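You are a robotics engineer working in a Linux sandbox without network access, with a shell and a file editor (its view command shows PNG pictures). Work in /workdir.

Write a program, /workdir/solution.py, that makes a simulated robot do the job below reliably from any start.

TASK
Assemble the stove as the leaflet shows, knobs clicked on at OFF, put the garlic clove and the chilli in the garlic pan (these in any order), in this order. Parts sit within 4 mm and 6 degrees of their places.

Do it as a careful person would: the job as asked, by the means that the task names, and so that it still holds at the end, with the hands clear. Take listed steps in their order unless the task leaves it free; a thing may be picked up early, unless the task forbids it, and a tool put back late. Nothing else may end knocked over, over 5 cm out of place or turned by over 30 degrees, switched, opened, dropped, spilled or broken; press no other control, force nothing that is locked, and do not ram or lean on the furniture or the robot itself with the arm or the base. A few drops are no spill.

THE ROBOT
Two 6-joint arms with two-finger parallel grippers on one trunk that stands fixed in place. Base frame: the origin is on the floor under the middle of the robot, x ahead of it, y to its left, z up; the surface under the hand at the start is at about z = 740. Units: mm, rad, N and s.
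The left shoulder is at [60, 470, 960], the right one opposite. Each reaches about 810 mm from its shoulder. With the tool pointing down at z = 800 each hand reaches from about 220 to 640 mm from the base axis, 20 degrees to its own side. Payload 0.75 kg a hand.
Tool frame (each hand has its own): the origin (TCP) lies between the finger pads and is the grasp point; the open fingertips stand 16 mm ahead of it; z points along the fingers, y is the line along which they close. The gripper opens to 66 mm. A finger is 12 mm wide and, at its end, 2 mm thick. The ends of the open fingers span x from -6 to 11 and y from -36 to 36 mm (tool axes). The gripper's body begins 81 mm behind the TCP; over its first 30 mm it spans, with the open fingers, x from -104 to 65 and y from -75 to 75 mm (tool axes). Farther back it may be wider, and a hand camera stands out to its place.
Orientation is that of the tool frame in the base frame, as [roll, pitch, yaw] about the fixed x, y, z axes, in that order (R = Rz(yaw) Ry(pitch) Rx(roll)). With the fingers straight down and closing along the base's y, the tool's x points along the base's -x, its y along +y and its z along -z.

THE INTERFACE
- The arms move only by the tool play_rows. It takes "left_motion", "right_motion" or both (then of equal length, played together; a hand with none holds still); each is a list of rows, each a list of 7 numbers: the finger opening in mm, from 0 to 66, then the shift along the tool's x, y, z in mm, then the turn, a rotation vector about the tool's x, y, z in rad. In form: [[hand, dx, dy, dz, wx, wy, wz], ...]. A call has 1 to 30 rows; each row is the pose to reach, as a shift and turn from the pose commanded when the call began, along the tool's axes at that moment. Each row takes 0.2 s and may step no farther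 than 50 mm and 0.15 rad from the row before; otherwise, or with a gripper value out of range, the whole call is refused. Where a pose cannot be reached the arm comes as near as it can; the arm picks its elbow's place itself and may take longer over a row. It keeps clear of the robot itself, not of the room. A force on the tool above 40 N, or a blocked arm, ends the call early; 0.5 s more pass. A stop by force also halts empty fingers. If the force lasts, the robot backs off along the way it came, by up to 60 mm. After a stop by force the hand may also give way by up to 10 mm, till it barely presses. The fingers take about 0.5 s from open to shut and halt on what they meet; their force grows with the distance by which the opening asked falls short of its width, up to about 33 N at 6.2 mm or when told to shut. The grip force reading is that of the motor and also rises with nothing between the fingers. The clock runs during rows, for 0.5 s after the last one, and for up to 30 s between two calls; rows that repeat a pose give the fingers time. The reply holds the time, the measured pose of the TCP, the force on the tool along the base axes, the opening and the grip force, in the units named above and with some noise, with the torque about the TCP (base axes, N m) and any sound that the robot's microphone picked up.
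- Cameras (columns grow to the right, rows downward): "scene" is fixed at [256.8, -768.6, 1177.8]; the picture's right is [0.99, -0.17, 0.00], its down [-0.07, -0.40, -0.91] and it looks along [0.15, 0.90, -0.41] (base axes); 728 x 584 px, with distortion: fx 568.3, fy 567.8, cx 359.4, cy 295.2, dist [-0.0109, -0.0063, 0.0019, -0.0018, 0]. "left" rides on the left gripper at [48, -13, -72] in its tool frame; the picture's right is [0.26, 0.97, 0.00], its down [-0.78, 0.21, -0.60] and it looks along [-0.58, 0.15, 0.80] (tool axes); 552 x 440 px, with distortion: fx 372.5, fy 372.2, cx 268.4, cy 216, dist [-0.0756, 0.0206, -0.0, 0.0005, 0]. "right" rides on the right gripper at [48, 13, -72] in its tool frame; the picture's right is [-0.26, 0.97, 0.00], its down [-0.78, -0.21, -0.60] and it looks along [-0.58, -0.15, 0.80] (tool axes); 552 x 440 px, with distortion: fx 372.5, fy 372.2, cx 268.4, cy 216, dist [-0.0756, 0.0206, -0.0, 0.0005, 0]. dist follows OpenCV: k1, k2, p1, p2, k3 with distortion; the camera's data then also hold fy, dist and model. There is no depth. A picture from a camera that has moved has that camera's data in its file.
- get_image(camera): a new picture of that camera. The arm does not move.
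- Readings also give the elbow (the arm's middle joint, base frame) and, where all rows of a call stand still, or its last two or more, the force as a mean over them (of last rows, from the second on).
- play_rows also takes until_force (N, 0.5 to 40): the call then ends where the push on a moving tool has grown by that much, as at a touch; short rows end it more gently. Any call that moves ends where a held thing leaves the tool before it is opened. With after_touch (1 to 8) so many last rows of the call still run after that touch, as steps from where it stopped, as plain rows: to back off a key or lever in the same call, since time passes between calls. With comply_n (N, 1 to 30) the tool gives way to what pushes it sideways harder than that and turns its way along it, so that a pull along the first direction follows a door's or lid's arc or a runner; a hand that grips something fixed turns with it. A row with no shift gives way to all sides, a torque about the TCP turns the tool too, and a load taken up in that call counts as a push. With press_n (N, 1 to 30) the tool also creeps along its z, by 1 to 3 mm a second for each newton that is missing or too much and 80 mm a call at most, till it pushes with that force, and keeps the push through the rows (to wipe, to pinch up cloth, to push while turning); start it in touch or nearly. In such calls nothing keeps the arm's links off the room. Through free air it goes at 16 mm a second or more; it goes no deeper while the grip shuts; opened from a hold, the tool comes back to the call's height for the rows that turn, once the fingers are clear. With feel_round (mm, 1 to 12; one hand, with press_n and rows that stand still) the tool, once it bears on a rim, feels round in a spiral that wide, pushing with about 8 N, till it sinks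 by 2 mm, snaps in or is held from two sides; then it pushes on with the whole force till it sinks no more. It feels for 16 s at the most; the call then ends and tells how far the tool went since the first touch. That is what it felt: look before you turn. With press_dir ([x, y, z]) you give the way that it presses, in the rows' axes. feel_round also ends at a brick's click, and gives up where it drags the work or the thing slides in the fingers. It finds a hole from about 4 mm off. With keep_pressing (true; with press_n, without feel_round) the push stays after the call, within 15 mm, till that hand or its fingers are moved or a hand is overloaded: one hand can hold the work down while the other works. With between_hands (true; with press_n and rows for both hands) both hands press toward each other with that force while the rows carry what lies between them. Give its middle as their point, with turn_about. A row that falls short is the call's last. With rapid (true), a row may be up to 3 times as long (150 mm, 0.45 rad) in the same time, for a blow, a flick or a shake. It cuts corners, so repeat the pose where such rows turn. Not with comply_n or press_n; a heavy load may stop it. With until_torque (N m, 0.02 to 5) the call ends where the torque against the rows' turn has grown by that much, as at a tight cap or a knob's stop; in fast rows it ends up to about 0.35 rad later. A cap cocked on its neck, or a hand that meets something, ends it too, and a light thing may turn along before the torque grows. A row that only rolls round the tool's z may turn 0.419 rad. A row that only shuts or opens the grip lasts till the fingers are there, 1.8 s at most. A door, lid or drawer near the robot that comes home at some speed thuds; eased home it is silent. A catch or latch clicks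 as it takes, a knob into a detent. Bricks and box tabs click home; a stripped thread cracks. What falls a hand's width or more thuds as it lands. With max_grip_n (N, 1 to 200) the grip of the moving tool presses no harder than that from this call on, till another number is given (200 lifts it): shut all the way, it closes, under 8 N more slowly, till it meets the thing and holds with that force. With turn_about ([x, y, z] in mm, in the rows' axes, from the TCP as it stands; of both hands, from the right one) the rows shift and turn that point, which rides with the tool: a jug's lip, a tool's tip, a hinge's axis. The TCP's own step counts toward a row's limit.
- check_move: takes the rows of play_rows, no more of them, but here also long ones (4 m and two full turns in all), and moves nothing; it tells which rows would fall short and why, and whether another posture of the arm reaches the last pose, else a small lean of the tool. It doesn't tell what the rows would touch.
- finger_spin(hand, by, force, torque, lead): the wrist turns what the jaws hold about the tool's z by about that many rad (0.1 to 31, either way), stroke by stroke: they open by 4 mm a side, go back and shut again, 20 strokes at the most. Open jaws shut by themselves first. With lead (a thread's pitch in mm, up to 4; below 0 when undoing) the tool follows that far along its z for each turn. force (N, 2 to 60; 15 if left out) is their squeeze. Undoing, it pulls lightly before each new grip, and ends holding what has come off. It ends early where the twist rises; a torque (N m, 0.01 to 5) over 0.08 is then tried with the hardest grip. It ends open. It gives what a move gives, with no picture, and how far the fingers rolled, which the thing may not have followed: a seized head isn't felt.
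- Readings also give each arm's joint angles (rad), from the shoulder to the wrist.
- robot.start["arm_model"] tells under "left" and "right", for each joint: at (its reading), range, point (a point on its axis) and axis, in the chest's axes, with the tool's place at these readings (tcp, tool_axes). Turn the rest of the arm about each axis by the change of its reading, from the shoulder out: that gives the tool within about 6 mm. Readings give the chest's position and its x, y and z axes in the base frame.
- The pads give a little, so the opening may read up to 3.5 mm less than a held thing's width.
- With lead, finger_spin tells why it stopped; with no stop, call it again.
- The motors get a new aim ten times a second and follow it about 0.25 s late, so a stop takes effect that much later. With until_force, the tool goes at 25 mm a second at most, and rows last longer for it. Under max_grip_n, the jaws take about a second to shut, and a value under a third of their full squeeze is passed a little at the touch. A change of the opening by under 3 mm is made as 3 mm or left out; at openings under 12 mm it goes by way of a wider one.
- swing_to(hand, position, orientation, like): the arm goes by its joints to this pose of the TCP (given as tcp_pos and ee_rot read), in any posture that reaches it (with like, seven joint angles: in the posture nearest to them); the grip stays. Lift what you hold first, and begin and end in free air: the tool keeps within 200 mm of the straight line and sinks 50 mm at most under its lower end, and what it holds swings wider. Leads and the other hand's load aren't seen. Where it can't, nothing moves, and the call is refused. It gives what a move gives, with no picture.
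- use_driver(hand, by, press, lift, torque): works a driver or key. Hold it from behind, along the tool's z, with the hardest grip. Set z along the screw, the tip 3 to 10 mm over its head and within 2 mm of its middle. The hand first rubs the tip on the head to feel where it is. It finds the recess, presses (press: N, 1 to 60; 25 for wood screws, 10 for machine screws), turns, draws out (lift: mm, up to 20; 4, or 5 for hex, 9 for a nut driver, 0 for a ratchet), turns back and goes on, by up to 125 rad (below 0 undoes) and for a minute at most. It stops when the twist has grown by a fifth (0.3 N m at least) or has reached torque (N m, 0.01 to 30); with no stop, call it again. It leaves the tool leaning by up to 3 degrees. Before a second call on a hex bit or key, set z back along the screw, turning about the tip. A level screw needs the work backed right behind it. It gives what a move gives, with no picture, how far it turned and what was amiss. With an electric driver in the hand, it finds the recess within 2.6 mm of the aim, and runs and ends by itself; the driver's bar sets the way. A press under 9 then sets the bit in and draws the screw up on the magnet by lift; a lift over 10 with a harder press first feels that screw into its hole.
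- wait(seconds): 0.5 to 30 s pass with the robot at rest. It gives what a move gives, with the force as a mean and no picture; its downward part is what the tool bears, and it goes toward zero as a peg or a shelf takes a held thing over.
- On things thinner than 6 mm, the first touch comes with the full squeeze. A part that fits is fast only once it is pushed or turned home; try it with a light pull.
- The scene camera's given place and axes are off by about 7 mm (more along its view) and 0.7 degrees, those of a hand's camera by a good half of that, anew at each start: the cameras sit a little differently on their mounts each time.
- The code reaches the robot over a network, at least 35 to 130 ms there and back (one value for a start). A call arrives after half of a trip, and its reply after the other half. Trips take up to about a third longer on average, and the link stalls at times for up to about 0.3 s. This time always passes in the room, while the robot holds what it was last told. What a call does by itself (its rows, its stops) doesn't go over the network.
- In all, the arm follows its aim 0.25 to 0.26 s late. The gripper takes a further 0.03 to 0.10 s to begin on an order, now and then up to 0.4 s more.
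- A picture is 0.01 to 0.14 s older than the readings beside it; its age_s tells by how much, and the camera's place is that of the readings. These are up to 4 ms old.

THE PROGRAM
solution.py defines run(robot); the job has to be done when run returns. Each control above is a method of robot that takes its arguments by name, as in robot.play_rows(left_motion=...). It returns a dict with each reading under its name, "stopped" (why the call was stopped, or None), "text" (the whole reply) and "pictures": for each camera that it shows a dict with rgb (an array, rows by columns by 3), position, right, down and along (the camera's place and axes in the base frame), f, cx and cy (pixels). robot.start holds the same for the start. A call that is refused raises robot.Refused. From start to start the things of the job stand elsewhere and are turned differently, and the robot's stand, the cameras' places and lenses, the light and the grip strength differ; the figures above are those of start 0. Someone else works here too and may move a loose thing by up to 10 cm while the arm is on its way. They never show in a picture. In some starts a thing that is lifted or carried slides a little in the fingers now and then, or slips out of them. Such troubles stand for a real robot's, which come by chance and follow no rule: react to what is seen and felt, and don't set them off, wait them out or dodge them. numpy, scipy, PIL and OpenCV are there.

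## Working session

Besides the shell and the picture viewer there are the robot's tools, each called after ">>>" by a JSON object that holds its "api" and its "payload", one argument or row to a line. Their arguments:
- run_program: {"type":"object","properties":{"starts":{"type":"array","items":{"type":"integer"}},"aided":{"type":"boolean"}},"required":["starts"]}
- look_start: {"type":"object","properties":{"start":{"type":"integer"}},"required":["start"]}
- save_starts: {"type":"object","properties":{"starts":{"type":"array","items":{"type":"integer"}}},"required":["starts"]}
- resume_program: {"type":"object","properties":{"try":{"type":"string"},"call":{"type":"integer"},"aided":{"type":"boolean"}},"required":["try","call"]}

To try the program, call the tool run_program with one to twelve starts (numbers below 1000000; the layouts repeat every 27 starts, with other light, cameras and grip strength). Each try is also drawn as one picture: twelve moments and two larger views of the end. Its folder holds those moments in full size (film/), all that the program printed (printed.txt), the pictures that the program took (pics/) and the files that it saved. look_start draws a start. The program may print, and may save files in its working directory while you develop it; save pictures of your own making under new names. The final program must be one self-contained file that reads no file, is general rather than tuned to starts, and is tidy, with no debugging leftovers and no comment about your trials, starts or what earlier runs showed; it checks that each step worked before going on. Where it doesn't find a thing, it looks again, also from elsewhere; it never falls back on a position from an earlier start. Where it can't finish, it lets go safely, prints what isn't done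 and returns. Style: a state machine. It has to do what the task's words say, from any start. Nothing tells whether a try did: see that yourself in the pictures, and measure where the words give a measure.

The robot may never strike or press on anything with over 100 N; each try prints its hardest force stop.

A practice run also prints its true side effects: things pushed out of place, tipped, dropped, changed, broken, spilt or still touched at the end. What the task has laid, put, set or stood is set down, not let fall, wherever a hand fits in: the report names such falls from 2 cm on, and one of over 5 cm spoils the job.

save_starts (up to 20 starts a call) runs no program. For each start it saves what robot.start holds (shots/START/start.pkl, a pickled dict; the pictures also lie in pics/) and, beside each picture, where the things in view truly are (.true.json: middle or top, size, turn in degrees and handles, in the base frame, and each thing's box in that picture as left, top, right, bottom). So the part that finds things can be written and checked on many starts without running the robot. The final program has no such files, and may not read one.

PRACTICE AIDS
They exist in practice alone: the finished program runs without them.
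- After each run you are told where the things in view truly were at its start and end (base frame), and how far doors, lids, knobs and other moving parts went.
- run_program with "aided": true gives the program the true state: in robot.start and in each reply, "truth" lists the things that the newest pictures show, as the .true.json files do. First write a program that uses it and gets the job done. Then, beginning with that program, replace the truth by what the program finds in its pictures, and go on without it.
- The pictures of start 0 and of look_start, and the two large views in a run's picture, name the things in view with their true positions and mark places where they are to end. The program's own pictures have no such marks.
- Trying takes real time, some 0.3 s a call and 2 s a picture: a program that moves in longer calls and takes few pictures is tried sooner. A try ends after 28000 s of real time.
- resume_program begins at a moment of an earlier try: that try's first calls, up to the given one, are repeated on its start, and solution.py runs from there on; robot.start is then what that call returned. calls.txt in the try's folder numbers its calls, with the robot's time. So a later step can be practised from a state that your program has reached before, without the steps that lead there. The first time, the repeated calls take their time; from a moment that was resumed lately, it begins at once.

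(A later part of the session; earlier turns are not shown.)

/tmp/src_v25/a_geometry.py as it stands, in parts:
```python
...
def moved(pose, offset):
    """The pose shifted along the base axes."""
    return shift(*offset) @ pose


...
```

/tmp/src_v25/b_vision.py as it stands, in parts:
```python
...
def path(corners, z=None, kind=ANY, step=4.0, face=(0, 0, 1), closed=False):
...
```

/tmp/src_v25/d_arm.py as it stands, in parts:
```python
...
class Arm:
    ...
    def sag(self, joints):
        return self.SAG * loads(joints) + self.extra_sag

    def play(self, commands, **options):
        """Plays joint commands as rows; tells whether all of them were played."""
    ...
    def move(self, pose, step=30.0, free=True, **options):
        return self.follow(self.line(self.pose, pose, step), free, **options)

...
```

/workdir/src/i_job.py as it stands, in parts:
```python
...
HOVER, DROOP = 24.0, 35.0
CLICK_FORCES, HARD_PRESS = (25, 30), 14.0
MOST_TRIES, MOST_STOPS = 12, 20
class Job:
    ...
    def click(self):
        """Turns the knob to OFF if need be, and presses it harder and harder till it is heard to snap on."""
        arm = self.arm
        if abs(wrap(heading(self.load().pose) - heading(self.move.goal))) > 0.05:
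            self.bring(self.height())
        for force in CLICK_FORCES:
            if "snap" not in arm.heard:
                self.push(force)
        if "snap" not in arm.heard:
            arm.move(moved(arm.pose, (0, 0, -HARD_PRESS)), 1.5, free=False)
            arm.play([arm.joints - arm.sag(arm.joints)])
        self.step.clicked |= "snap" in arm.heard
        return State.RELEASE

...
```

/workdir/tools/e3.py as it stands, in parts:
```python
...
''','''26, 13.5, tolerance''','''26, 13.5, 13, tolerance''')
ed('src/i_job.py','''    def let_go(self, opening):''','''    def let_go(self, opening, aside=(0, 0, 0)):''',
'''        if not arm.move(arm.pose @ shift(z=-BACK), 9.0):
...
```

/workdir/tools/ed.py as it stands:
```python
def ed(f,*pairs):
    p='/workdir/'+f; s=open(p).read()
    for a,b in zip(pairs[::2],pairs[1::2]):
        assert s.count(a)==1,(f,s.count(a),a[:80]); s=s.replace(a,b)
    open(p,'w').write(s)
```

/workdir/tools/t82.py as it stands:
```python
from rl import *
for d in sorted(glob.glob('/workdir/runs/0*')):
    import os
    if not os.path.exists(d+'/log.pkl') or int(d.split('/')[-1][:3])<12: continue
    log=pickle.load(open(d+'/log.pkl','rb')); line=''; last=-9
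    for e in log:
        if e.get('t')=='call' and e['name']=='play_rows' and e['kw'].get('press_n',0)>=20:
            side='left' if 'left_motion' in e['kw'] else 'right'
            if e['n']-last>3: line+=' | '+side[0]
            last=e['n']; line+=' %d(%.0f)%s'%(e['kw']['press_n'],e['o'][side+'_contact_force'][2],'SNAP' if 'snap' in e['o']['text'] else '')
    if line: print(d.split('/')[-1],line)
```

```bash
cd /workdir; cat src/d_arm.py; tail -60 runs/027_start102/out.txt | cut -c1-220
```

```text
# ---------------------------------------------------------------- one arm: its calibration, moves and camera

class Calibration:
    """Where an arm's tool and camera truly are for given joint readings, in the stove's frame."""

    SPREAD = np.r_[0.01, 0.03, 0.03, 0.06, 0.06, 0.06,            # offsets of the joints
                   1e-6, 0.001, 0.001, 0.005, 0.005, 1e-6,        # their give under load
                   30, 30, 4, 0.004, 0.004, 0.1,                  # the arm's foot
                   3.5, 2.5, 4, 0.005, 0.005, 0.005]              # the camera's mount
    GIVE = np.r_[0, 0.0003, 0, -0.005, -0.005, 0]
    JITTER = np.r_[0.3, 0.3, 0.3, 0.002, 0.002, 0.002]
    FINGER_JITTER = np.r_[0.7, 0.3, 0.3, 0.0007, 0.0007, 0.0007]

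    def __init__(self, side):
        self.side, self.mirror = side, 1 if side == "right" else -1
        self.origin = np.eye(4)
        self.finger_match = None
        self.adopt(np.zeros(len(self.SPREAD)))

    def start_from(self, origin):
        self.origin = origin
        self.adopt(self.errors)

    def adopt(self, errors):
        self.errors = errors
        self.offsets, give, foot, mount = errors.reshape(4, 6)
        self.give = self.GIVE + give
        pivot = shift(*shoulder(self.mirror))
        self.foot = self.origin @ pivot @ from_vector(foot) @ inverse(pivot)
        self.mount = MOUNTS[self.side] @ from_vector(mount)

    def tool(self, joints):
        return self.foot @ forward(self.mirror, joints + self.offsets + self.give * loads(joints))

    def joints(self, tool):
        true = backward(self.mirror, inverse(self.foot) @ tool)
        return true - self.offsets - self.give * loads(true - self.offsets)

    def solve(self, sightings):
        """Fits all errors to the fingers as seen and to (joints, match) pairs that locate the camera."""
        def weight(match, floor):
            spread = np.linalg.inv(match.information / 4 + 1e-6 * np.eye(6)) + np.diag(floor ** 2)
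            return np.linalg.cholesky(np.linalg.inv(spread)).T

        weights = [weight(match, self.JITTER) for _, match in sightings]
        finger_weight = weight(self.finger_match, self.FINGER_JITTER)

        def misses(scaled):
            self.adopt(scaled * self.SPREAD)
            rows = [scaled, finger_weight @ to_vector(inverse(self.finger_match.pose) @ self.mount)]
            for (joints, match), weights_here in zip(sightings, weights):
                miss = weights_here @ to_vector(inverse(match.pose) @ self.tool(joints) @ self.mount)
                rows.append(miss / (1 + miss @ miss / 25) ** 0.4)
            return np.concatenate(rows)

        self.adopt(least_squares(misses, self.errors / self.SPREAD, method="lm").x * self.SPREAD)


class Arm:
    """Moves the tool through true poses, allowing for the sag and the friction of the joints."""

    SAG = np.array([0, 2.3, 3.0, 0, 10, 0]) * 1e-3

    def __init__(self, robot, side):
        self.robot, self.side = robot, side
        self.calibration = Calibration(side)
        self.mirror = self.calibration.mirror
        self.drift = np.eye(4)
        self.extra_sag, self.empty_sag = np.zeros(6), np.zeros(6)
        self.friction = np.array([4, 11, 10, 3, 3, 4]) * 1e-3
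        self.opening, self.heard = OPEN, ""
        self.read(robot.start)
        self.command, self.in_step = self.joints - self.sag(self.joints), False

    def read(self, reply):
        pose = shift(*reply[self.side + "_tcp_pos"])
        pose[:3, :3] = Rotation.from_euler("xyz", reply[self.side + "_ee_rot"]).as_matrix()
        self.joints = backward(self.mirror, pose)
        self.width = reply[self.side + "_gripper_width"]
        self.heard += "".join(line for line in reply.get("text", "").splitlines() if "heard" in line)
        self.reply = reply

    @property
    def pose(self):
        return self.drift @ self.calibration.tool(self.joints)

    @property
    def shoulder(self):
        return apply(self.calibration.foot, shoulder(self.mirror))

    def joints_for(self, pose):
        return self.calibration.joints(inverse(self.drift) @ pose)

    def joints_near(self, pose, joints):
        """The posture within the limits that comes nearest to the pose on the way from these joint angles."""
        return np.clip(joints + wrap(self.joints_for(pose) - joints), JOINT_LOW - 0.03, JOINT_HIGH + 0.03)

    def reaches(self, pose):
        return within_limits(self.joints_for(pose))

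    def sag(self, joints):
        return self.SAG * loads(joints) + self.extra_sag

    def play(self, commands, **options):
        """Plays joint commands as rows; tells whether all of them were played."""
        steps, last = [], self.command
        for command in commands:
            step = to_vector(inverse(forward(self.mirror, last)) @ forward(self.mirror, command))
            count = int(max(np.linalg.norm(step[:3]) / 42, np.linalg.norm(step[3:]) / 0.13)) + 1
            steps += list(np.linspace(last, command, count + 1)[1:])
            last = command
        for first in range(0, len(steps), 30):
            chunk = steps[first:first + 30]
            origin = inverse(forward(self.mirror, self.command))
            rows = [[self.opening] + to_vector(origin @ forward(self.mirror, step)).tolist() for step in chunk]
            self.read(self.robot.play_rows(**{self.side + "_motion": rows}, **options))
            self.command = chunk[-1]
            cut_short = self.reply["stopped"] or "out of reach" in self.reply["text"]
            if cut_short or "press_n" in options:
                self.command, self.in_step = self.joints - self.sag(self.joints), False
                return not cut_short
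        return True

    def synchronise(self):
        """Makes the commanded pose known again, by a swing to where the arm already is."""
        if not self.in_step:
            command = self.joints - self.sag(self.joints)
            pose = forward(self.mirror, command)
            try:
                self.read(self.robot.swing_to(hand=self.side, position=pose[:3, 3].tolist(),
                                              orientation=Rotation.from_matrix(pose[:3, :3]).as_euler("xyz").tolist()))
            except self.robot.Refused:
                return
            self.command, self.in_step = command, not self.reply["stopped"]

    def follow(self, poses, free=True, **options):
        """One row for each pose; in free air the sag and friction that show at the end are learnt."""
        resting, ways, commands = self.joints, np.zeros(6), []
        for pose in poses:
            joints = self.joints_near(pose, resting)
            moving = np.abs(joints - resting) > 0.0015
            ways, resting = np.where(moving, np.sign(joints - resting), ways), np.where(moving, joints, resting)
            commands.append(resting - self.sag(resting) + ways * self.friction)
        done = self.play(commands + commands[-1:], **options)
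        if done and free:
            miss = self.pose[:3, 3] - poses[-1][:3, 3]
            force = apply(self.calibration.foot, self.reply[self.side + "_contact_force"]) - self.calibration.foot[:3, 3]
            if np.linalg.norm(miss) > 6 and force @ unit(miss) > 9:
                return False
            surprise = np.clip(self.joints - resting, -0.02, 0.02) * np.abs(ways) * self.in_step
            self.extra_sag += 0.4 * surprise
            self.friction = np.clip(self.friction - 0.12 * surprise * ways, 0.001, 0.02)
        return done

    def line(self, start, end, step=30.0):
        change = to_vector(inverse(start) @ end)
        count = int(max(np.linalg.norm(change[:3]) / step, np.linalg.norm(change[3:]) / (step * 0.004))) + 1
        return [blend(start, end, (k + 1) / count) for k in range(count)]

    def move(self, pose, step=30.0, free=True, **options):
        return self.follow(self.line(self.pose, pose, step), free, **options)

    def settle(self, pose, tolerance=0.8, point=(0, 0, TIPS_Z), tries=5):
        """Moves till this point of the tool lies within the tolerance of where the pose has it."""
        for _ in range(tries):
            if np.linalg.norm(apply(self.pose, point) - apply(pose, point)) < tolerance:
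                break
            if not self.move(pose, 15.0):
                return False
        return True

    def grip(self, opening, force=200.0):
        """Opens or shuts the fingers with the arm at rest."""
        if self.opening > 0:
            self.empty_sag = self.extra_sag.copy()
        self.opening, self.extra_sag = float(opening), self.empty_sag.copy()
        return self.play([self.joints - self.sag(self.joints)] * 4, max_grip_n=force)

    def picture(self):
        """A new picture, with the joint readings that belong to it."""
        picture = self.robot.get_image(camera=self.side)["pictures"][self.side]
        tool = given_pose(picture) @ inverse(self.given_mount)
        self.joints = backward(self.mirror, tool)
        return picture

    @property
    def given_mount(self):
        start = self.robot.start
        tool = shift(*start[self.side + "_tcp_pos"])
        tool[:3, :3] = Rotation.from_euler("xyz", start[self.side + "_ee_rot"]).as_matrix()
        return inverse(tool) @ given_pose(start["pictures"][self.side])

    def view(self, picture, joints):
        tool = self.drift @ self.calibration.tool(joints)
        return View(picture, tool @ self.calibration.mount).without(
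            apply(tool, hull) for hull in finger_pair(FINGER_HULL, self.width))


def given_pose(picture):
    pose = shift(*picture["position"])
    axes = np.array([picture["right"], picture["down"], picture["along"]]).T
    pose[:3, :3] = Rotation.from_matrix(axes).as_matrix()
    return pose
   #105 grasp CARRY w 11.5 7.2 (-1.3 0.0 -0.8|0.1 0.0 0)
   #108 load d[-0.1  0.2  0.2] 0.96  slid (-1.3 -0.2 -0.7|0.9 -0.0 0) at (-104.9 129.3 844.8|1.0 -0.0 -0) T(-104 130 857|0 -90) w 11.8
     #111 bring 17: (-0.8 0.8 16.1|-0.0 -0.2 -0) [-3.0, 2.0, 0.2]
   #112 load d[0.3 0.1 0.2] 0.93  slid (-1.1 -0.3 -1.0|1.1 0.2 0) at (-104.3 130.8 826.9|0.1 0.0 -0) T(-104 131 839|1 -91) w 11.8
     #117 bring 14: (-1.0 0.1 13.3|0.2 0.0 -0) [1.9, -1.5, -0.2]
     #118 bring 8: (-0.4 -0.3 6.8|0.2 -0.0 -0) [1.9, -0.8, 2.1]
     #119 bring 4: (-0.2 -0.3 2.9|0.2 -0.0 -0) [1.1, -1.4, 1.6]
     #120 bring 0: (0.6 -0.6 0.2|0.1 0.0 -0) [-1.1, 0.6, 9.4]
     #121 bring -3: (1.1 -0.6 -0.3|-0.1 0.0 -0) [-2.2, 1.5, 17.3]
  #122 play_rows  []
     #123 push 3: (0.2 -0.4 0.0|0.2 0.1 0) [-0.1, 0.7, 0.2]
  #124 play_rows STOP ['heard: snap', 'stopped in row 10 (left hand): the force on the tool passed its limit at 44 N (the readings are from after the stop); the commanded pose is now the measured one']
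  #124 blocked [ 0.1 -0.  12.8] [ 0.1 -0.4  4.1]
   #130 track d[ 0.1  0.2 -0.1] 0.98 (-103.7 130.1 810.2|-0.1 -0.0 -0) was (0.1 -0.6 0.8|0.0 0.0 0) T(-104 130 823|0 -90)
   CHECK done 0.25
#130 PLAN -> State.REVIEW knob on the small burner's spindle
#131 REVIEW PLAN None
#130 t=300 PLAN knob on the small burner's spindle try 1 right cost 1.7 tilt 9 from (-61.0 -488.5 744.5|-0.2 -0.0 23) to (-104.0 -130.0 811.0|0.0 0.0 0) 
   #133 track d[0. 0. 0.] 0.88 (-61.5 -488.8 745.2|-0.2 -0.2 23) was (0.5 0.2 -0.7|-0.2 -0.0 0) T(-63 -488 756|0 -66)
   #139 grasp CARRY w 11.8 6.1 (1.3 0.0 -0.4|-0.3 0.2 1)
   #143 load d[ 0.1  0.5 -0. ] 0.92  slid (0.9 0.9 -0.4|0.6 0.2 1) at (-102.0 -128.4 847.2|0.7 -0.6 -0) T(-102 -128 860|1 -91) w 11.8
     #148 bring 17: (0.3 -1.6 17.2|0.1 0.3 -0) [0.4, 0.4, 2.1]
   #149 load d[ 0.1  0.3 -0.2] 0.88  slid (0.8 0.9 -0.4|1.4 0.2 0) at (-104.2 -132.0 828.2|0.8 0.2 -0) T(-104 -132 841|0 -91) w 11.8
     #154 bring 14: (-0.4 -0.4 9.6|0.1 0.0 -0) [2.8, 6.8, -0.2]
     #155 bring 8: (0.2 -0.4 8.2|-0.0 0.2 0) [-3.1, -8.6, -0.1]
     #156 bring 4: (-0.3 -0.4 3.9|0.1 0.2 0) [-1.6, -5.0, 0.8]
     #157 bring 0: (0.0 0.5 2.0|0.1 0.0 0) [-0.7, 0.1, 4.4]
     #158 bring -3: (0.1 0.5 1.9|0.1 0.0 0) [-0.8, -3.1, 2.1]
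  #159 play_rows  []
     #160 push 3: (0.4 0.3 2.1|-0.1 0.0 -0) [1.1, 4.5, 2.1]
   #167 track d[-0.   0.   0.1] 1.00 (-103.5 -129.9 811.0|-0.2 0.1 -0) was (-0.3 -0.0 0.0|0.0 0.0 0) T(-104 -130 824|0 -90)
   CHECK FAILED PLAN 0.14
#167 t=357 PLAN knob on the small burner's spindle try 2 left cost 0.7 tilt 0 from (-103.5 -129.9 811.0|-0.2 0.1 -0) to (-104.0 -130.0 811.0|0.0 0.0 0) 
   #169 track d[ 0.3  0.2 -0.4] 0.98 (-103.5 -129.9 811.4|-0.3 0.0 -0) was (0.0 0.0 -0.4|-0.2 0.1 0) T(-104 -130 824|0 -90)
   #174 grasp CLICK w 13.1 0.7 (-0.0 0.0 -0.4|0.1 -0.3 0)
  #175 play_rows  []
     #176 push 3: (0.9 -0.4 0.6|-0.4 0.0 -0) [-1.0, 0.7, 2.7]
   #182 track d[0.1 0.1 0.1] 1.00 (-103.7 -129.6 810.9|-0.2 0.0 -4) was (0.7 -0.8 0.1|0.0 0.0 3) T(-105 -129 824|0 -94)
   #184 track d[ 0.1  0.1 -0.1] 0.98 (-103.8 -129.3 811.2|-0.1 -0.1 -4) was (0.1 -0.3 -0.3|-0.2 0.0 0) T(-105 -129 824|0 -94)
   CHECK FAILED PLAN 0.99
#184 t=383 PLAN knob on the small burner's spindle try 3 left cost 0.8 tilt 0 from (-103.9 -129.5 812.1|-0.2 0.0 -4) to (-104.0 -130.0 811.0|0.0 0.0 0) 
   #187 track d[-0.2  0.5 -0.5] 0.98 (-104.1 -129.6 811.9|0.3 0.0 -4) was (0.2 0.1 0.2|-0.2 0.0 -0) T(-105 -129 824|0 -94)
   #192 grasp CLICK w 13.4 1.7 (-0.8 0.0 -0.1|0.1 0.2 -0)
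     #193 bring 1: (0.1 0.9 1.1|0.2 0.1 -0) [-1.9, 4.0, 0.0]
  #194 play_rows  []
     #195 push 3: (0.6 0.5 0.7|0.1 0.2 -0) [-0.1, -0.8, 0.8]
   #201 track d[-0.2  0.1 -0.1] 1.00 (-103.6 -129.5 811.0|-0.2 0.0 -2) was (0.4 -0.2 -0.0|0.0 0.0 1) T(-105 -129 824|0 -92)
   CHECK FAILED PLAN 0.36
#201 t=416 PLAN knob on the small burner's spindle try 4 left cost 1.1 tilt 0 from (-103.6 -129.5 811.0|-0.2 0.0 -2) to (-104.0 -130.0 811.0|0.0 0.0 0) 
   #203 track d[ 0.4  0.3 -0.5] 0.98 (-103.7 -129.6 811.3|-0.2 0.1 -2) was (0.0 0.1 -0.3|-0.2 0.0 0) T(-105 -129 824|0 -92)
   #210 grasp CLICK w 12.2 0.0 (0.2 0.0 -0.5|-0.0 0.0 -0)
  #211 play_rows  []
     #212 push 3: (0.3 0.2 0.3|-0.4 0.2 -2) [1.4, -1.1, -0.5]
   #218 track d[0.3 0.2 0. ] 1.00 (-103.6 -129.5 811.0|-0.2 -0.0 -6) was (-0.0 -0.5 0.0|0.0 0.0 4) T(-105 -129 824|0 -96)
   #220 track d[ 0.2  0.3 -0.2] 0.98 (-103.7 -129.3 811.3|-0.2 -0.1 -6) was (0.1 -0.2 -0.3|-0.2 -0.0 0) T(-105 -129 824|0 -96)
#221 RELOCATE False (403.7 200.2 0.0|0.0 0.0 0)
   CHECK FAILED PLAN 1.44
#228 PLAN -> State.FINISH knob on the small burner's spindle
JUDGE BAD drip bowl [  29. -512.  -48.] yaw 0 tilt 0; drip bowl [  29. -252.  -48.] yaw 0 tilt 0; large burner head [ -94. -463.  -41.] yaw 0 tilt 0; small burner head [ 239. -377.  -41.] yaw 0 tilt 0; large burner cap [
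cpu 70
```

```bash
cd /workdir/tools; cat calls.py | head -40; python calls.py 27_102 158 164; python calls.py 27_102 174 180;  python calls.py 27_102 193 199
```

```text
from rl import *
r=Run(sys.argv[1]); a,b=int(sys.argv[2]),int(sys.argv[3])
for n in range(a,b+1):
    if n not in r.calls: continue
    c=r.calls[n]; o=c['o']; kw=c['kw']
    side='left' if 'left_motion' in kw or kw.get('hand')=='left' or kw.get('camera')=='left' else 'right'
    rows=kw.get(side+'_motion')
    opt={k:v for k,v in kw.items() if 'motion' not in k and k not in('position','orientation')}
    s=f"#{n} {c['name']} {side[0]} {opt if opt else ''}"
    if rows: s+=f" rows {len(rows)} last {np.round(rows[-1],2).tolist()}"
    if side+'_tcp_pos' in o: s+=f"\n     t {o['clock']} tcp {o[side+'_tcp_pos']} F {o[side+'_contact_force']} T {o[side+'_ft_torque']} w {o[side+'_gripper_width']} g {o[side+'_grasp_force']}"
    print(s)
#158 play_rows r  rows 3 last [0.0, -1.08, 1.58, -4.35, -0.01, -0.0, 0.0]
     t 338.0 tcp [297.7, 72.6, 839.3] F [-0.8, -3.1, 2.1] T [0.02, -0.02, 0.0] w 11.8 g 9.5
#159 play_rows r {'press_n': 3, 'press_dir': [0.17129842817648583, -0.0028593473902281262, 0.9852150387792301], 'max_grip_n': 200} rows 10 last [0.0, 0.0, 0.0, 0.0, 0.0, 0.0, 0.0]
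     t 340.6 tcp [297.8, 72.4, 839.1] F [-1.0, -3.3, 4.7] T [-0.02, 0.03, 0.0] w 11.2 g 32.8
#160 swing_to r {'hand': 'right'}
     t 341.4 tcp [297.8, 72.4, 839.4] F [1.1, 4.5, 2.1] T [0.04, 0.09, 0.05] w 11.2 g 32.7
#161 play_rows r  rows 11 last [0.0, 3.58, -4.02, 22.79, 0.02, 0.0, 0.0]
     t 344.2 tcp [297.6, 72.2, 838.6] F [-0.1, -0.4, 14.4] T [-0.32, 0.19, 0.02] w 11.2 g 33.1
#162 play_rows r  rows 1 last [0.0, -3.24, 3.42, -22.37, -0.02, -0.01, -0.01]
     t 345.0 tcp [297.4, 72.0, 839.6] F [2.0, 5.9, 0.5] T [0.06, 0.06, 0.07] w 11.2 g 33.5
#163 play_rows r {'max_grip_n': 200.0} rows 4 last [30.0, -1.01, 0.79, -0.92, -0.0, -0.0, 0.0]
     t 346.5 tcp [297.3, 71.8, 839.8] F [2.8, 5.3, -0.7] T [-0.06, 0.01, -0.04] w 30.1 g 0.2
#164 play_rows r  rows 6 last [30.0, 4.09, 4.58, -54.57, -0.02, -0.0, -0.01]
     t 348.2 tcp [290.7, 71.0, 884.0] F [1.4, 3.2, -1.7] T [0.12, -0.04, -0.03] w 30.1 g 0.1
#174 play_rows l {'max_grip_n': 10.0} rows 4 last [0.0, -0.37, -1.49, 2.93, 0.0, 0.0, -0.0]
     t 366.2 tcp [300.3, 73.9, 837.7] F [0.1, -0.4, 0.4] T [0.0, 0.02, -0.01] w 13.1 g 0.7
#175 play_rows l {'press_n': 3, 'press_dir': [0.006817727033249782, 0.005814562397959881, 0.999959853925257], 'max_grip_n': 200} rows 10 last [0.0, 0.0, 0.0, 0.0, 0.0, 0.0, 0.0]
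     t 368.9 tcp [300.7, 74.1, 837.9] F [-0.5, 1.0, 4.1] T [-0.01, 0.06, 0.0] w 11.2 g 33.4
#176 swing_to l {'hand': 'left'}
     t 369.6 tcp [300.7, 74.2, 837.9] F [-1.0, 0.7, 2.7] T [0.0, 0.04, 0.01] w 11.2 g 33.8
#177 play_rows l  rows 11 last [0.0, 1.76, 3.73, 20.96, -0.01, 0.01, -0.0]
     t 372.4 tcp [300.8, 74.2, 837.5] F [-4.7, 7.5, 22.4] T [0.35, 0.25, 0.01] w 11.2 g 32.7
#178 play_rows l  rows 1 last [0.0, -1.69, -3.34, -20.61, 0.02, -0.01, 0.0]
     t 373.2 tcp [300.7, 74.4, 837.9] F [0.5, -2.3, 4.8] T [0.14, 0.15, 0.0] w 11.2 g 32.9
#179 play_rows l {'max_grip_n': 200.0} rows 4 last [30.0, 0.1, 0.19, -0.4, 0.0, -0.0, -0.0]
     t 374.6 tcp [300.9, 73.1, 837.9] F [0.6, -1.9, 0.4] T [-0.01, 0.05, 0.0] w 30.1 g 0.1
#180 play_rows l  rows 7 last [30.0, -0.74, -4.07, -52.26, 0.02, -0.01, 0.0]
     t 376.5 tcp [300.0, 74.8, 880.4] F [0.8, -0.8, -3.0] T [-0.05, -0.02, 0.01] w 30.4 g 0.0
#193 play_rows l  rows 5 last [0.0, -0.44, 4.32, 2.76, 0.0, 0.01, -0.07]
     t 400.6 tcp [297.9, 75.1, 838.2] F [-1.9, 4.0, 0.0] T [-0.05, -0.02, -0.04] w 11.5 g 10.4
#194 play_rows l {'press_n': 3, 'press_dir': [0.002082233348349382, 0.000933630792880937, 0.9999973963155231], 'max_grip_n': 200} rows 10 last [0.0, 0.0, 0.0, 0.0, 0.0, 0.0, 0.0]
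     t 403.2 tcp [298.4, 74.5, 837.7] F [-1.8, 4.7, 4.9] T [0.04, 0.04, -0.05] w 11.2 g 32.9
#195 swing_to l {'hand': 'left'}
     t 404.0 tcp [298.3, 74.7, 837.8] F [-0.1, -0.8, 0.8] T [-0.06, -0.02, 0.03] w 11.2 g 32.9
#196 play_rows l  rows 11 last [0.0, -1.8, -3.86, 21.19, 0.01, -0.01, -0.0]
     t 406.8 tcp [298.5, 74.6, 837.3] F [-3.3, 6.4, 19.9] T [0.33, 0.17, 0.04] w 11.2 g 32.8
#197 play_rows l  rows 1 last [0.0, 1.7, 3.45, -20.83, -0.03, 0.01, 0.0]
     t 407.5 tcp [298.4, 74.8, 837.7] F [1.6, -3.0, 0.1] T [0.02, 0.02, 0.01] w 11.2 g 33.5
#198 play_rows l {'max_grip_n': 200.0} rows 4 last [30.0, -0.1, -0.19, -0.4, -0.0, 0.0, -0.0]
     t 408.9 tcp [298.3, 75.1, 837.9] F [0.5, -2.3, -0.8] T [-0.05, 0.01, -0.01] w 30.1 g 0.0
#199 play_rows l  rows 7 last [30.0, 0.4, 2.84, -52.82, -0.01, 0.01, 0.0]
     t 410.9 tcp [297.7, 76.5, 883.0] F [0.2, 0.0, -2.6] T [-0.07, -0.04, -0.01] w 30.1 g 0.1
```

```bash
cd /workdir; for s in 43 18; do echo == $s; grep -n -E "push|STOP|blocked|CHECK|PLAN" runs/027_start$s/out.txt | cut -c1-200; done; cd tools; python t82.py 2>&1 | tail -70
```

```text
== 43
5:#85 PLAN -> State.REVIEW knob on the large burner's spindle
6:#86 REVIEW PLAN None
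7:#85 t=241 PLAN knob on the large burner's spindle try 1 right cost 1.9 tilt 0 from (-129.1 -463.5 744.3|-0.1 -0.1 25) to (-102.0 -200.0 810.0|0.0 0.0 45) 
10:  #92 play_rows STOP ['stopped in row 5 (right hand): the held thing left the tool; the commanded pose is now the measured one']
11:  #92 blocked [-0.9  0.9  1. ] [-0.5  0.  -2.2]
14:#96 SEEK PLAN (-131.3 -463.8 748.6|-0.2 0.1 25)
15:#103 t=295 PLAN knob on the large burner's spindle try 2 right cost 2.4 tilt 17 from (-131.3 -463.8 748.6|-0.2 0.1 25) to (-102.0 -200.0 810.0|0.0 0.0 -30) 
23:#120 t=339 PLAN knob on the large burner's spindle try 3 left cost 0.7 tilt 0 from (-101.4 -199.3 810.0|0.0 0.0 -30) to (-104.0 130.0 811.0|0.0 0.0 0) 
35:     #146 push 3: (0.1 0.2 -1.0|0.1 -0.1 -0) [-1.0, -1.3, -4.2]
37:   CHECK done 0.18
38:#150 PLAN -> State.REVIEW knob on the small burner's spindle
39:#151 REVIEW PLAN None
40:#150 t=383 PLAN knob on the small burner's spindle try 1 right cost 2.2 tilt 0 from (-129.8 -528.7 743.6|-0.1 0.1 -41) to (-102.0 -200.0 810.0|0.0 0.0 0) 
48:#167 t=414 PLAN knob on the small burner's spindle try 2 left cost 0.7 tilt 0 from (-102.2 -199.1 810.0|0.0 0.0 0) to (-104.0 -130.0 811.0|0.0 0.0 0) 
57:  #189 play_rows STOP ['the left tool went since the first touch: [-0.1, 1.1, -8.1]', 'stopped in row 10 (left hand): it sank and bears again, or is held from two sides; the commanded pose is now t
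58:     #190 push 10: (-0.2 0.1 0.2|-0.3 1.0 -0) [-0.9, 0.4, -0.6]
60:     #192 push 3: (0.1 -0.2 0.2|-0.3 1.1 -0) [-0.2, 0.4, 0.9]
62:   CHECK FAILED PLAN 0.12
63:#198 t=464 PLAN knob on the small burner's spindle try 3 left cost 0.8 tilt 0 from (-103.6 -130.3 810.8|-0.1 0.0 -0) to (-104.0 -130.0 811.0|0.0 0.0 0) 
67:     #208 push 3: (0.1 -1.8 0.4|0.2 0.2 -0) [-0.4, -0.5, 0.4]
69:   CHECK FAILED PLAN 0.20
70:#214 t=493 PLAN knob on the small burner's spindle try 4 left cost 1.0 tilt 0 from (-103.3 -130.4 810.7|-0.1 0.1 -1) to (-104.0 -130.0 811.0|0.0 0.0 0) 
74:     #221 push 3: (0.7 -1.0 -0.5|0.0 0.3 -1) [1.4, -2.7, 2.9]
77:   CHECK FAILED PLAN 0.80
78:#229 PLAN -> State.FINISH knob on the small burner's spindle
== 18
5:#84 PLAN -> State.REVIEW knob on the large burner's spindle
6:#85 REVIEW PLAN None
7:#84 t=235 PLAN knob on the large burner's spindle try 1 right cost 2.1 tilt 0 from (-146.1 -528.7 744.2|0.0 0.2 -45) to (-102.0 -200.0 810.0|0.0 0.0 -15) 
15:#101 t=269 PLAN knob on the large burner's spindle try 2 left cost 1.3 tilt 0 from (-101.6 -199.8 810.0|0.0 0.0 -15) to (-104.0 130.0 811.0|0.0 0.0 0) 
27:     #129 push 3: (2.0 -0.4 0.8|0.1 0.1 -0) [-1.2, 1.8, 3.9]
28:  #130 play_rows STOP ['heard: snap', 'stopped in row 10 (left hand): the force on the tool passed its limit at 43 N (the readings are from after the stop); the commanded pose is now the measured o
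29:  #130 blocked [-0.1  0.4 12.7] [-1.6  0.4  3.9]
31:   CHECK done 0.28
32:#137 PLAN -> State.REVIEW knob on the small burner's spindle
33:#138 REVIEW PLAN None
34:#137 t=329 PLAN knob on the small burner's spindle try 1 right cost 1.1 tilt 0 from (-139.3 -463.4 744.5|-0.1 0.1 19) to (-104.0 -130.0 811.0|0.0 0.0 0) 
43:  #160 play_rows STOP ['the right tool went since the first touch: [0.4, -1.4, -9.0]', 'stopped in row 10 (right hand): it sank and bears again, or is held from two sides; the commanded pose is now
44:     #161 push 10: (0.1 0.6 -0.0|-0.2 -0.6 0) [0.3, 0.6, -1.0]
46:     #163 push 3: (-0.1 0.1 -0.0|-0.2 -0.6 0) [-0.9, -3.3, -0.6]
49:   CHECK FAILED PLAN 0.91
50:#172 t=390 PLAN knob on the small burner's spindle try 2 left cost 0.8 tilt 0 from (-103.8 -130.5 812.4|-0.4 0.0 4) to (-104.0 -130.0 811.0|0.0 0.0 0) 
55:     #184 push 3: (-0.0 0.0 1.0|-0.1 0.1 0) [1.4, -4.0, 0.5]
57:   CHECK FAILED PLAN 0.18
58:#190 t=423 PLAN knob on the small burner's spindle try 3 right cost 0.9 tilt 0 from (-103.6 -130.6 810.8|-0.2 -0.0 0) to (-104.0 -130.0 811.0|0.0 0.0 0) 
62:     #201 push 3: (0.2 0.3 0.3|-0.2 0.0 0) [0.6, 1.7, 1.7]
64:   CHECK FAILED PLAN 0.39
65:#209 t=468 PLAN knob on the small burner's spindle try 4 right cost 0.9 tilt 0 from (-103.6 -130.7 810.8|-0.2 0.0 2) to (-104.0 -130.0 811.0|0.0 0.0 0) 
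69:     #220 push 3: (-0.2 0.2 0.1|0.0 0.1 2) [-2.6, -5.1, -1.3]
71:   CHECK FAILED PLAN 0.58
72:#227 PLAN -> State.FINISH knob on the small burner's spindle
014_start0  | l 25(26)SNAP | l 25(23)SNAP
014_start18  | l 25(29)SNAP | r 25(27)SNAP
017_start23  | l 25(26)SNAP | l 25(26)SNAP
018_start10  | l 25(25)SNAP | l 25(25)SNAP
018_start11  | l 25(5) | l 25(23)
018_start2  | l 25(30)SNAP | l 25(24)SNAP
018_start3  | l 25(33)SNAP | l 25(27)SNAP
018_start5  | l 25(24)SNAP | l 25(26)
018_start6  | l 25(25) | l 25(26)SNAP
018_start7  | l 25(30)SNAP | l 25(25)SNAP
018_start8  | l 25(27)SNAP | l 25(24)
018_start9  | l 25(25)SNAP | l 25(25)SNAP
021_start38  | l 25(27)SNAP | l 25(23)SNAP
021_start41  | l 25(26)SNAP
021_start43  | l 25(31)SNAP | l 25(25) 30(30)SNAP
021_start6  | l 25(27)SNAP | l 25(25)SNAP
021_start8  | l 25(27)SNAP | l 25(25)
022_start2  | l 25(25)SNAP
022_start7  | l 25(30)SNAP | l 25(26)SNAP
023_start11  | l 25(27)SNAP | l 25(24)SNAP
023_start12  | l 25(27) | l 25(25)SNAP
023_start14  | l 25(31)SNAP | l 25(26)SNAP
023_start16  | l 25(30)SNAP | l 25(24)SNAP
026_start101  | l 25(28)SNAP | r 25(26)SNAP
026_start102  | l 25(28)SNAP | r 25(26) 30(32) 30(31) | l 25(25) 30(31)SNAP
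026_start103  | l 25(27) | l 25(25)SNAP
026_start104  | l 25(29)SNAP | l 25(24)SNAP
```

```bash
cd /workdir; cat tools/ed.py; python - <<'E'
import sys; sys.path.insert(0,'tools')
from ed import ed
ed('src/i_job.py','CLICK_FORCES, HARD_PRESS = (25, 30), 14.0','CLICK_FORCES, CLICK_DEPTHS = (25, 30), (14, 28, 45)',
'''        if "snap" not in arm.heard:
            arm.move(moved(arm.pose, (0, 0, -HARD_PRESS)), 1.5, free=False)
            arm.play([arm.joints - arm.sag(arm.joints)])
''','''        for depth in CLICK_DEPTHS:
            if "snap" not in arm.heard and arm.in_step:
                arm.move(moved(arm.pose, (0, 0, -depth)), 1.6, free=False)
                arm.play([arm.joints - arm.sag(arm.joints)])
''')
E
./build.sh trace part weak
```

```text
def ed(f,*pairs):
    p='/workdir/'+f; s=open(p).read()
    for a,b in zip(pairs[::2],pairs[1::2]):
        assert s.count(a)==1,(f,s.count(a),a[:80]); s=s.replace(a,b)
    open(p,'w').write(s)
2076 solution.py
```

>>> {"api": "run_program", "payload": {
  "starts": [102,43,18],
  "aided": true
}}

```text
start 102: the program ran to its end; ended at 394 s after 168 calls; force stops 1, the hardest at 49 N; side effects: none; picture: runs/028_start102/film.png
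truly, at the start (base frame, mm): table stove body middle [407.0, 200.0, 780.0], turned -92.0 degrees; drip bowl middle [630.0, -194.0, 757.0], turned -93.0 degrees; large burner head middle [336.0, -131.0, 766.0], turned -93.0 degrees; large burner cap middle [428.0, -299.0, 749.0], turned -93.0 degrees; pan support middle [597.0, 580.0, 761.0], turned -92.0 degrees; drip bowl middle [458.0, -184.0, 757.0], turned -93.0 degrees; small burner head middle [663.0, -316.0, 766.0], turned -93.0 degrees; small burner cap middle [331.0, -211.0, 749.0], turned -93.0 degrees; pan support middle [389.0, 586.0, 761.0], turned -92.0 degrees; stirring spoon middle [569.0, -374.0, 757.0], turned -93.0 degrees; garlic pan middle [702.0, 163.0, 770.0], turned -95.0 degrees; stove knob middle [327.0, -286.0, 756.0], turned -68.0 degrees; stove knob middle [323.0, -351.0, 756.0], turned -133.0 degrees; garlic clove middle [498.0, -306.0, 753.0], turned -23.0 degrees; pan top [708.0, 227.0, 744.0], turned -95.0 degrees; chilli middle [584.0, -310.0, 752.0], turned 2.0 degrees
truly, at the end (base frame, mm): table stove body middle [407.0, 200.0, 780.0], turned -92.0 degrees; drip bowl middle [630.0, -194.0, 757.0], turned -93.0 degrees; large burner head middle [336.0, -131.0, 766.0], turned -93.0 degrees; large burner cap middle [428.0, -299.0, 749.0], turned -93.0 degrees; pan support middle [597.0, 580.0, 761.0], turned -92.0 degrees; drip bowl middle [458.0, -184.0, 757.0], turned -93.0 degrees; small burner head middle [663.0, -316.0, 766.0], turned -93.0 degrees; small burner cap middle [331.0, -211.0, 749.0], turned -93.0 degrees; pan support middle [389.0, 586.0, 761.0], turned -92.0 degrees; stirring spoon middle [569.0, -374.0, 757.0], turned -93.0 degrees; garlic pan middle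 [702.0, 163.0, 770.0], turned -95.0 degrees; stove knob middle [298.0, 74.0, 823.0], turned -92.0 degrees; stove knob middle [308.0, 334.0, 823.0], turned -92.0 degrees; garlic clove middle [498.0, -306.0, 753.0], turned -23.0 degrees; pan top [708.0, 227.0, 744.0], turned -95.0 degrees; chilli middle [584.0, -310.0, 752.0], turned 2.0 degrees
All done.

start 43: the program ran to its end; ended at 458 s after 197 calls; force stops 2, the hardest at 46 N; side effects: none; picture: runs/028_start43/film.png
truly, at the start (base frame, mm): table stove body middle [409.0, 231.0, 780.0], turned -89.0 degrees; drip bowl middle [580.0, -125.0, 757.0], turned -90.0 degrees; large burner head middle [283.0, -80.0, 766.0], turned -90.0 degrees; large burner cap middle [385.0, -242.0, 749.0], turned -90.0 degrees; pan support middle [548.0, 637.0, 761.0], turned -86.0 degrees; drip bowl middle [408.0, -125.0, 757.0], turned -90.0 degrees; small burner head middle [620.0, -245.0, 766.0], turned -90.0 degrees; small burner cap middle [283.0, -160.0, 749.0], turned -90.0 degrees; pan support middle [340.0, 622.0, 761.0], turned -86.0 degrees; stirring spoon middle [531.0, -308.0, 757.0], turned -90.0 degrees; garlic pan middle [663.0, 149.0, 770.0], turned -88.0 degrees; stove knob middle [283.0, -235.0, 756.0], turned -65.0 degrees; stove knob middle [283.0, -300.0, 756.0], turned -130.0 degrees; garlic clove middle [456.0, -245.0, 753.0], turned -20.0 degrees; pan top [660.0, 213.0, 744.0], turned -88.0 degrees; chilli middle [541.0, -244.0, 752.0], turned 5.0 degrees
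truly, at the end (base frame, mm): table stove body middle [409.0, 231.0, 780.0], turned -89.0 degrees; drip bowl middle [580.0, -125.0, 757.0], turned -90.0 degrees; large burner head middle [283.0, -80.0, 766.0], turned -90.0 degrees; large burner cap middle [385.0, -242.0, 749.0], turned -90.0 degrees; pan support middle [548.0, 637.0, 761.0], turned -86.0 degrees; drip bowl middle [408.0, -125.0, 757.0], turned -90.0 degrees; small burner head middle [620.0, -245.0, 766.0], turned -90.0 degrees; small burner cap middle [283.0, -160.0, 749.0], turned -90.0 degrees; pan support middle [340.0, 622.0, 761.0], turned -86.0 degrees; stirring spoon middle [531.0, -308.0, 757.0], turned -90.0 degrees; garlic pan middle [663.0, 149.0, 770.0], turned -88.0 degrees; stove knob middle [303.0, 360.0, 823.0], turned -90.0 degrees; stove knob middle [306.0, 100.0, 823.0], turned -89.0 degrees; garlic clove middle [456.0, -245.0, 753.0], turned -20.0 degrees; chilli middle [541.0, -244.0, 752.0], turned 5.0 degrees; dishcloth middle [364.0, -553.0, 753.0], its own corners [[505.0, -520.0, 741.0], [444.0, -665.0, 741.0], [248.0, -548.0, 741.0], [300.0, -392.0, 741.0]], 41% lying open
All done.

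start 18: the program ran to its end; ended at 415 s after 168 calls; force stops 1, the hardest at 48 N; side effects: none; picture: runs/028_start18/film.png
truly, at the start (base frame, mm): table stove body middle [373.0, 140.0, 780.0], turned -84.0 degrees; drip bowl middle [580.0, -225.0, 757.0], turned -90.0 degrees; large burner head middle [283.0, -180.0, 766.0], turned -90.0 degrees; large burner cap middle [385.0, -342.0, 749.0], turned -90.0 degrees; pan support middle [561.0, 532.0, 761.0], turned -93.0 degrees; drip bowl middle [408.0, -225.0, 757.0], turned -90.0 degrees; small burner head middle [620.0, -345.0, 766.0], turned -90.0 degrees; small burner cap middle [283.0, -260.0, 749.0], turned -90.0 degrees; pan support middle [353.0, 543.0, 761.0], turned -93.0 degrees; stirring spoon middle [531.0, -408.0, 757.0], turned -90.0 degrees; garlic pan middle [663.0, 57.0, 770.0], turned -92.0 degrees; stove knob middle [283.0, -335.0, 756.0], turned -65.0 degrees; stove knob middle [283.0, -400.0, 756.0], turned -130.0 degrees; garlic clove middle [456.0, -345.0, 753.0], turned -20.0 degrees; pan top [665.0, 121.0, 744.0], turned -92.0 degrees; chilli middle [541.0, -344.0, 752.0], turned 5.0 degrees
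truly, at the end (base frame, mm): table stove body middle [373.0, 140.0, 780.0], turned -84.0 degrees; drip bowl middle [580.0, -225.0, 757.0], turned -90.0 degrees; large burner head middle [283.0, -180.0, 766.0], turned -90.0 degrees; large burner cap middle [385.0, -342.0, 749.0], turned -90.0 degrees; pan support middle [561.0, 532.0, 761.0], turned -93.0 degrees; drip bowl middle [408.0, -225.0, 757.0], turned -90.0 degrees; small burner head middle [620.0, -345.0, 766.0], turned -90.0 degrees; small burner cap middle [283.0, -260.0, 749.0], turned -90.0 degrees; pan support middle [353.0, 543.0, 761.0], turned -93.0 degrees; stirring spoon middle [531.0, -408.0, 757.0], turned -90.0 degrees; garlic pan middle [663.0, 57.0, 770.0], turned -92.0 degrees; stove knob middle [283.0, 0.0, 823.0], turned -85.0 degrees; stove knob middle [256.0, 258.0, 823.0], turned -84.0 degrees; garlic clove middle [456.0, -345.0, 753.0], turned -20.0 degrees; chilli middle [541.0, -344.0, 752.0], turned 5.0 degrees; grate tray middle [457.0, 538.0, 746.0], turned -93.0 degrees
All done.
```

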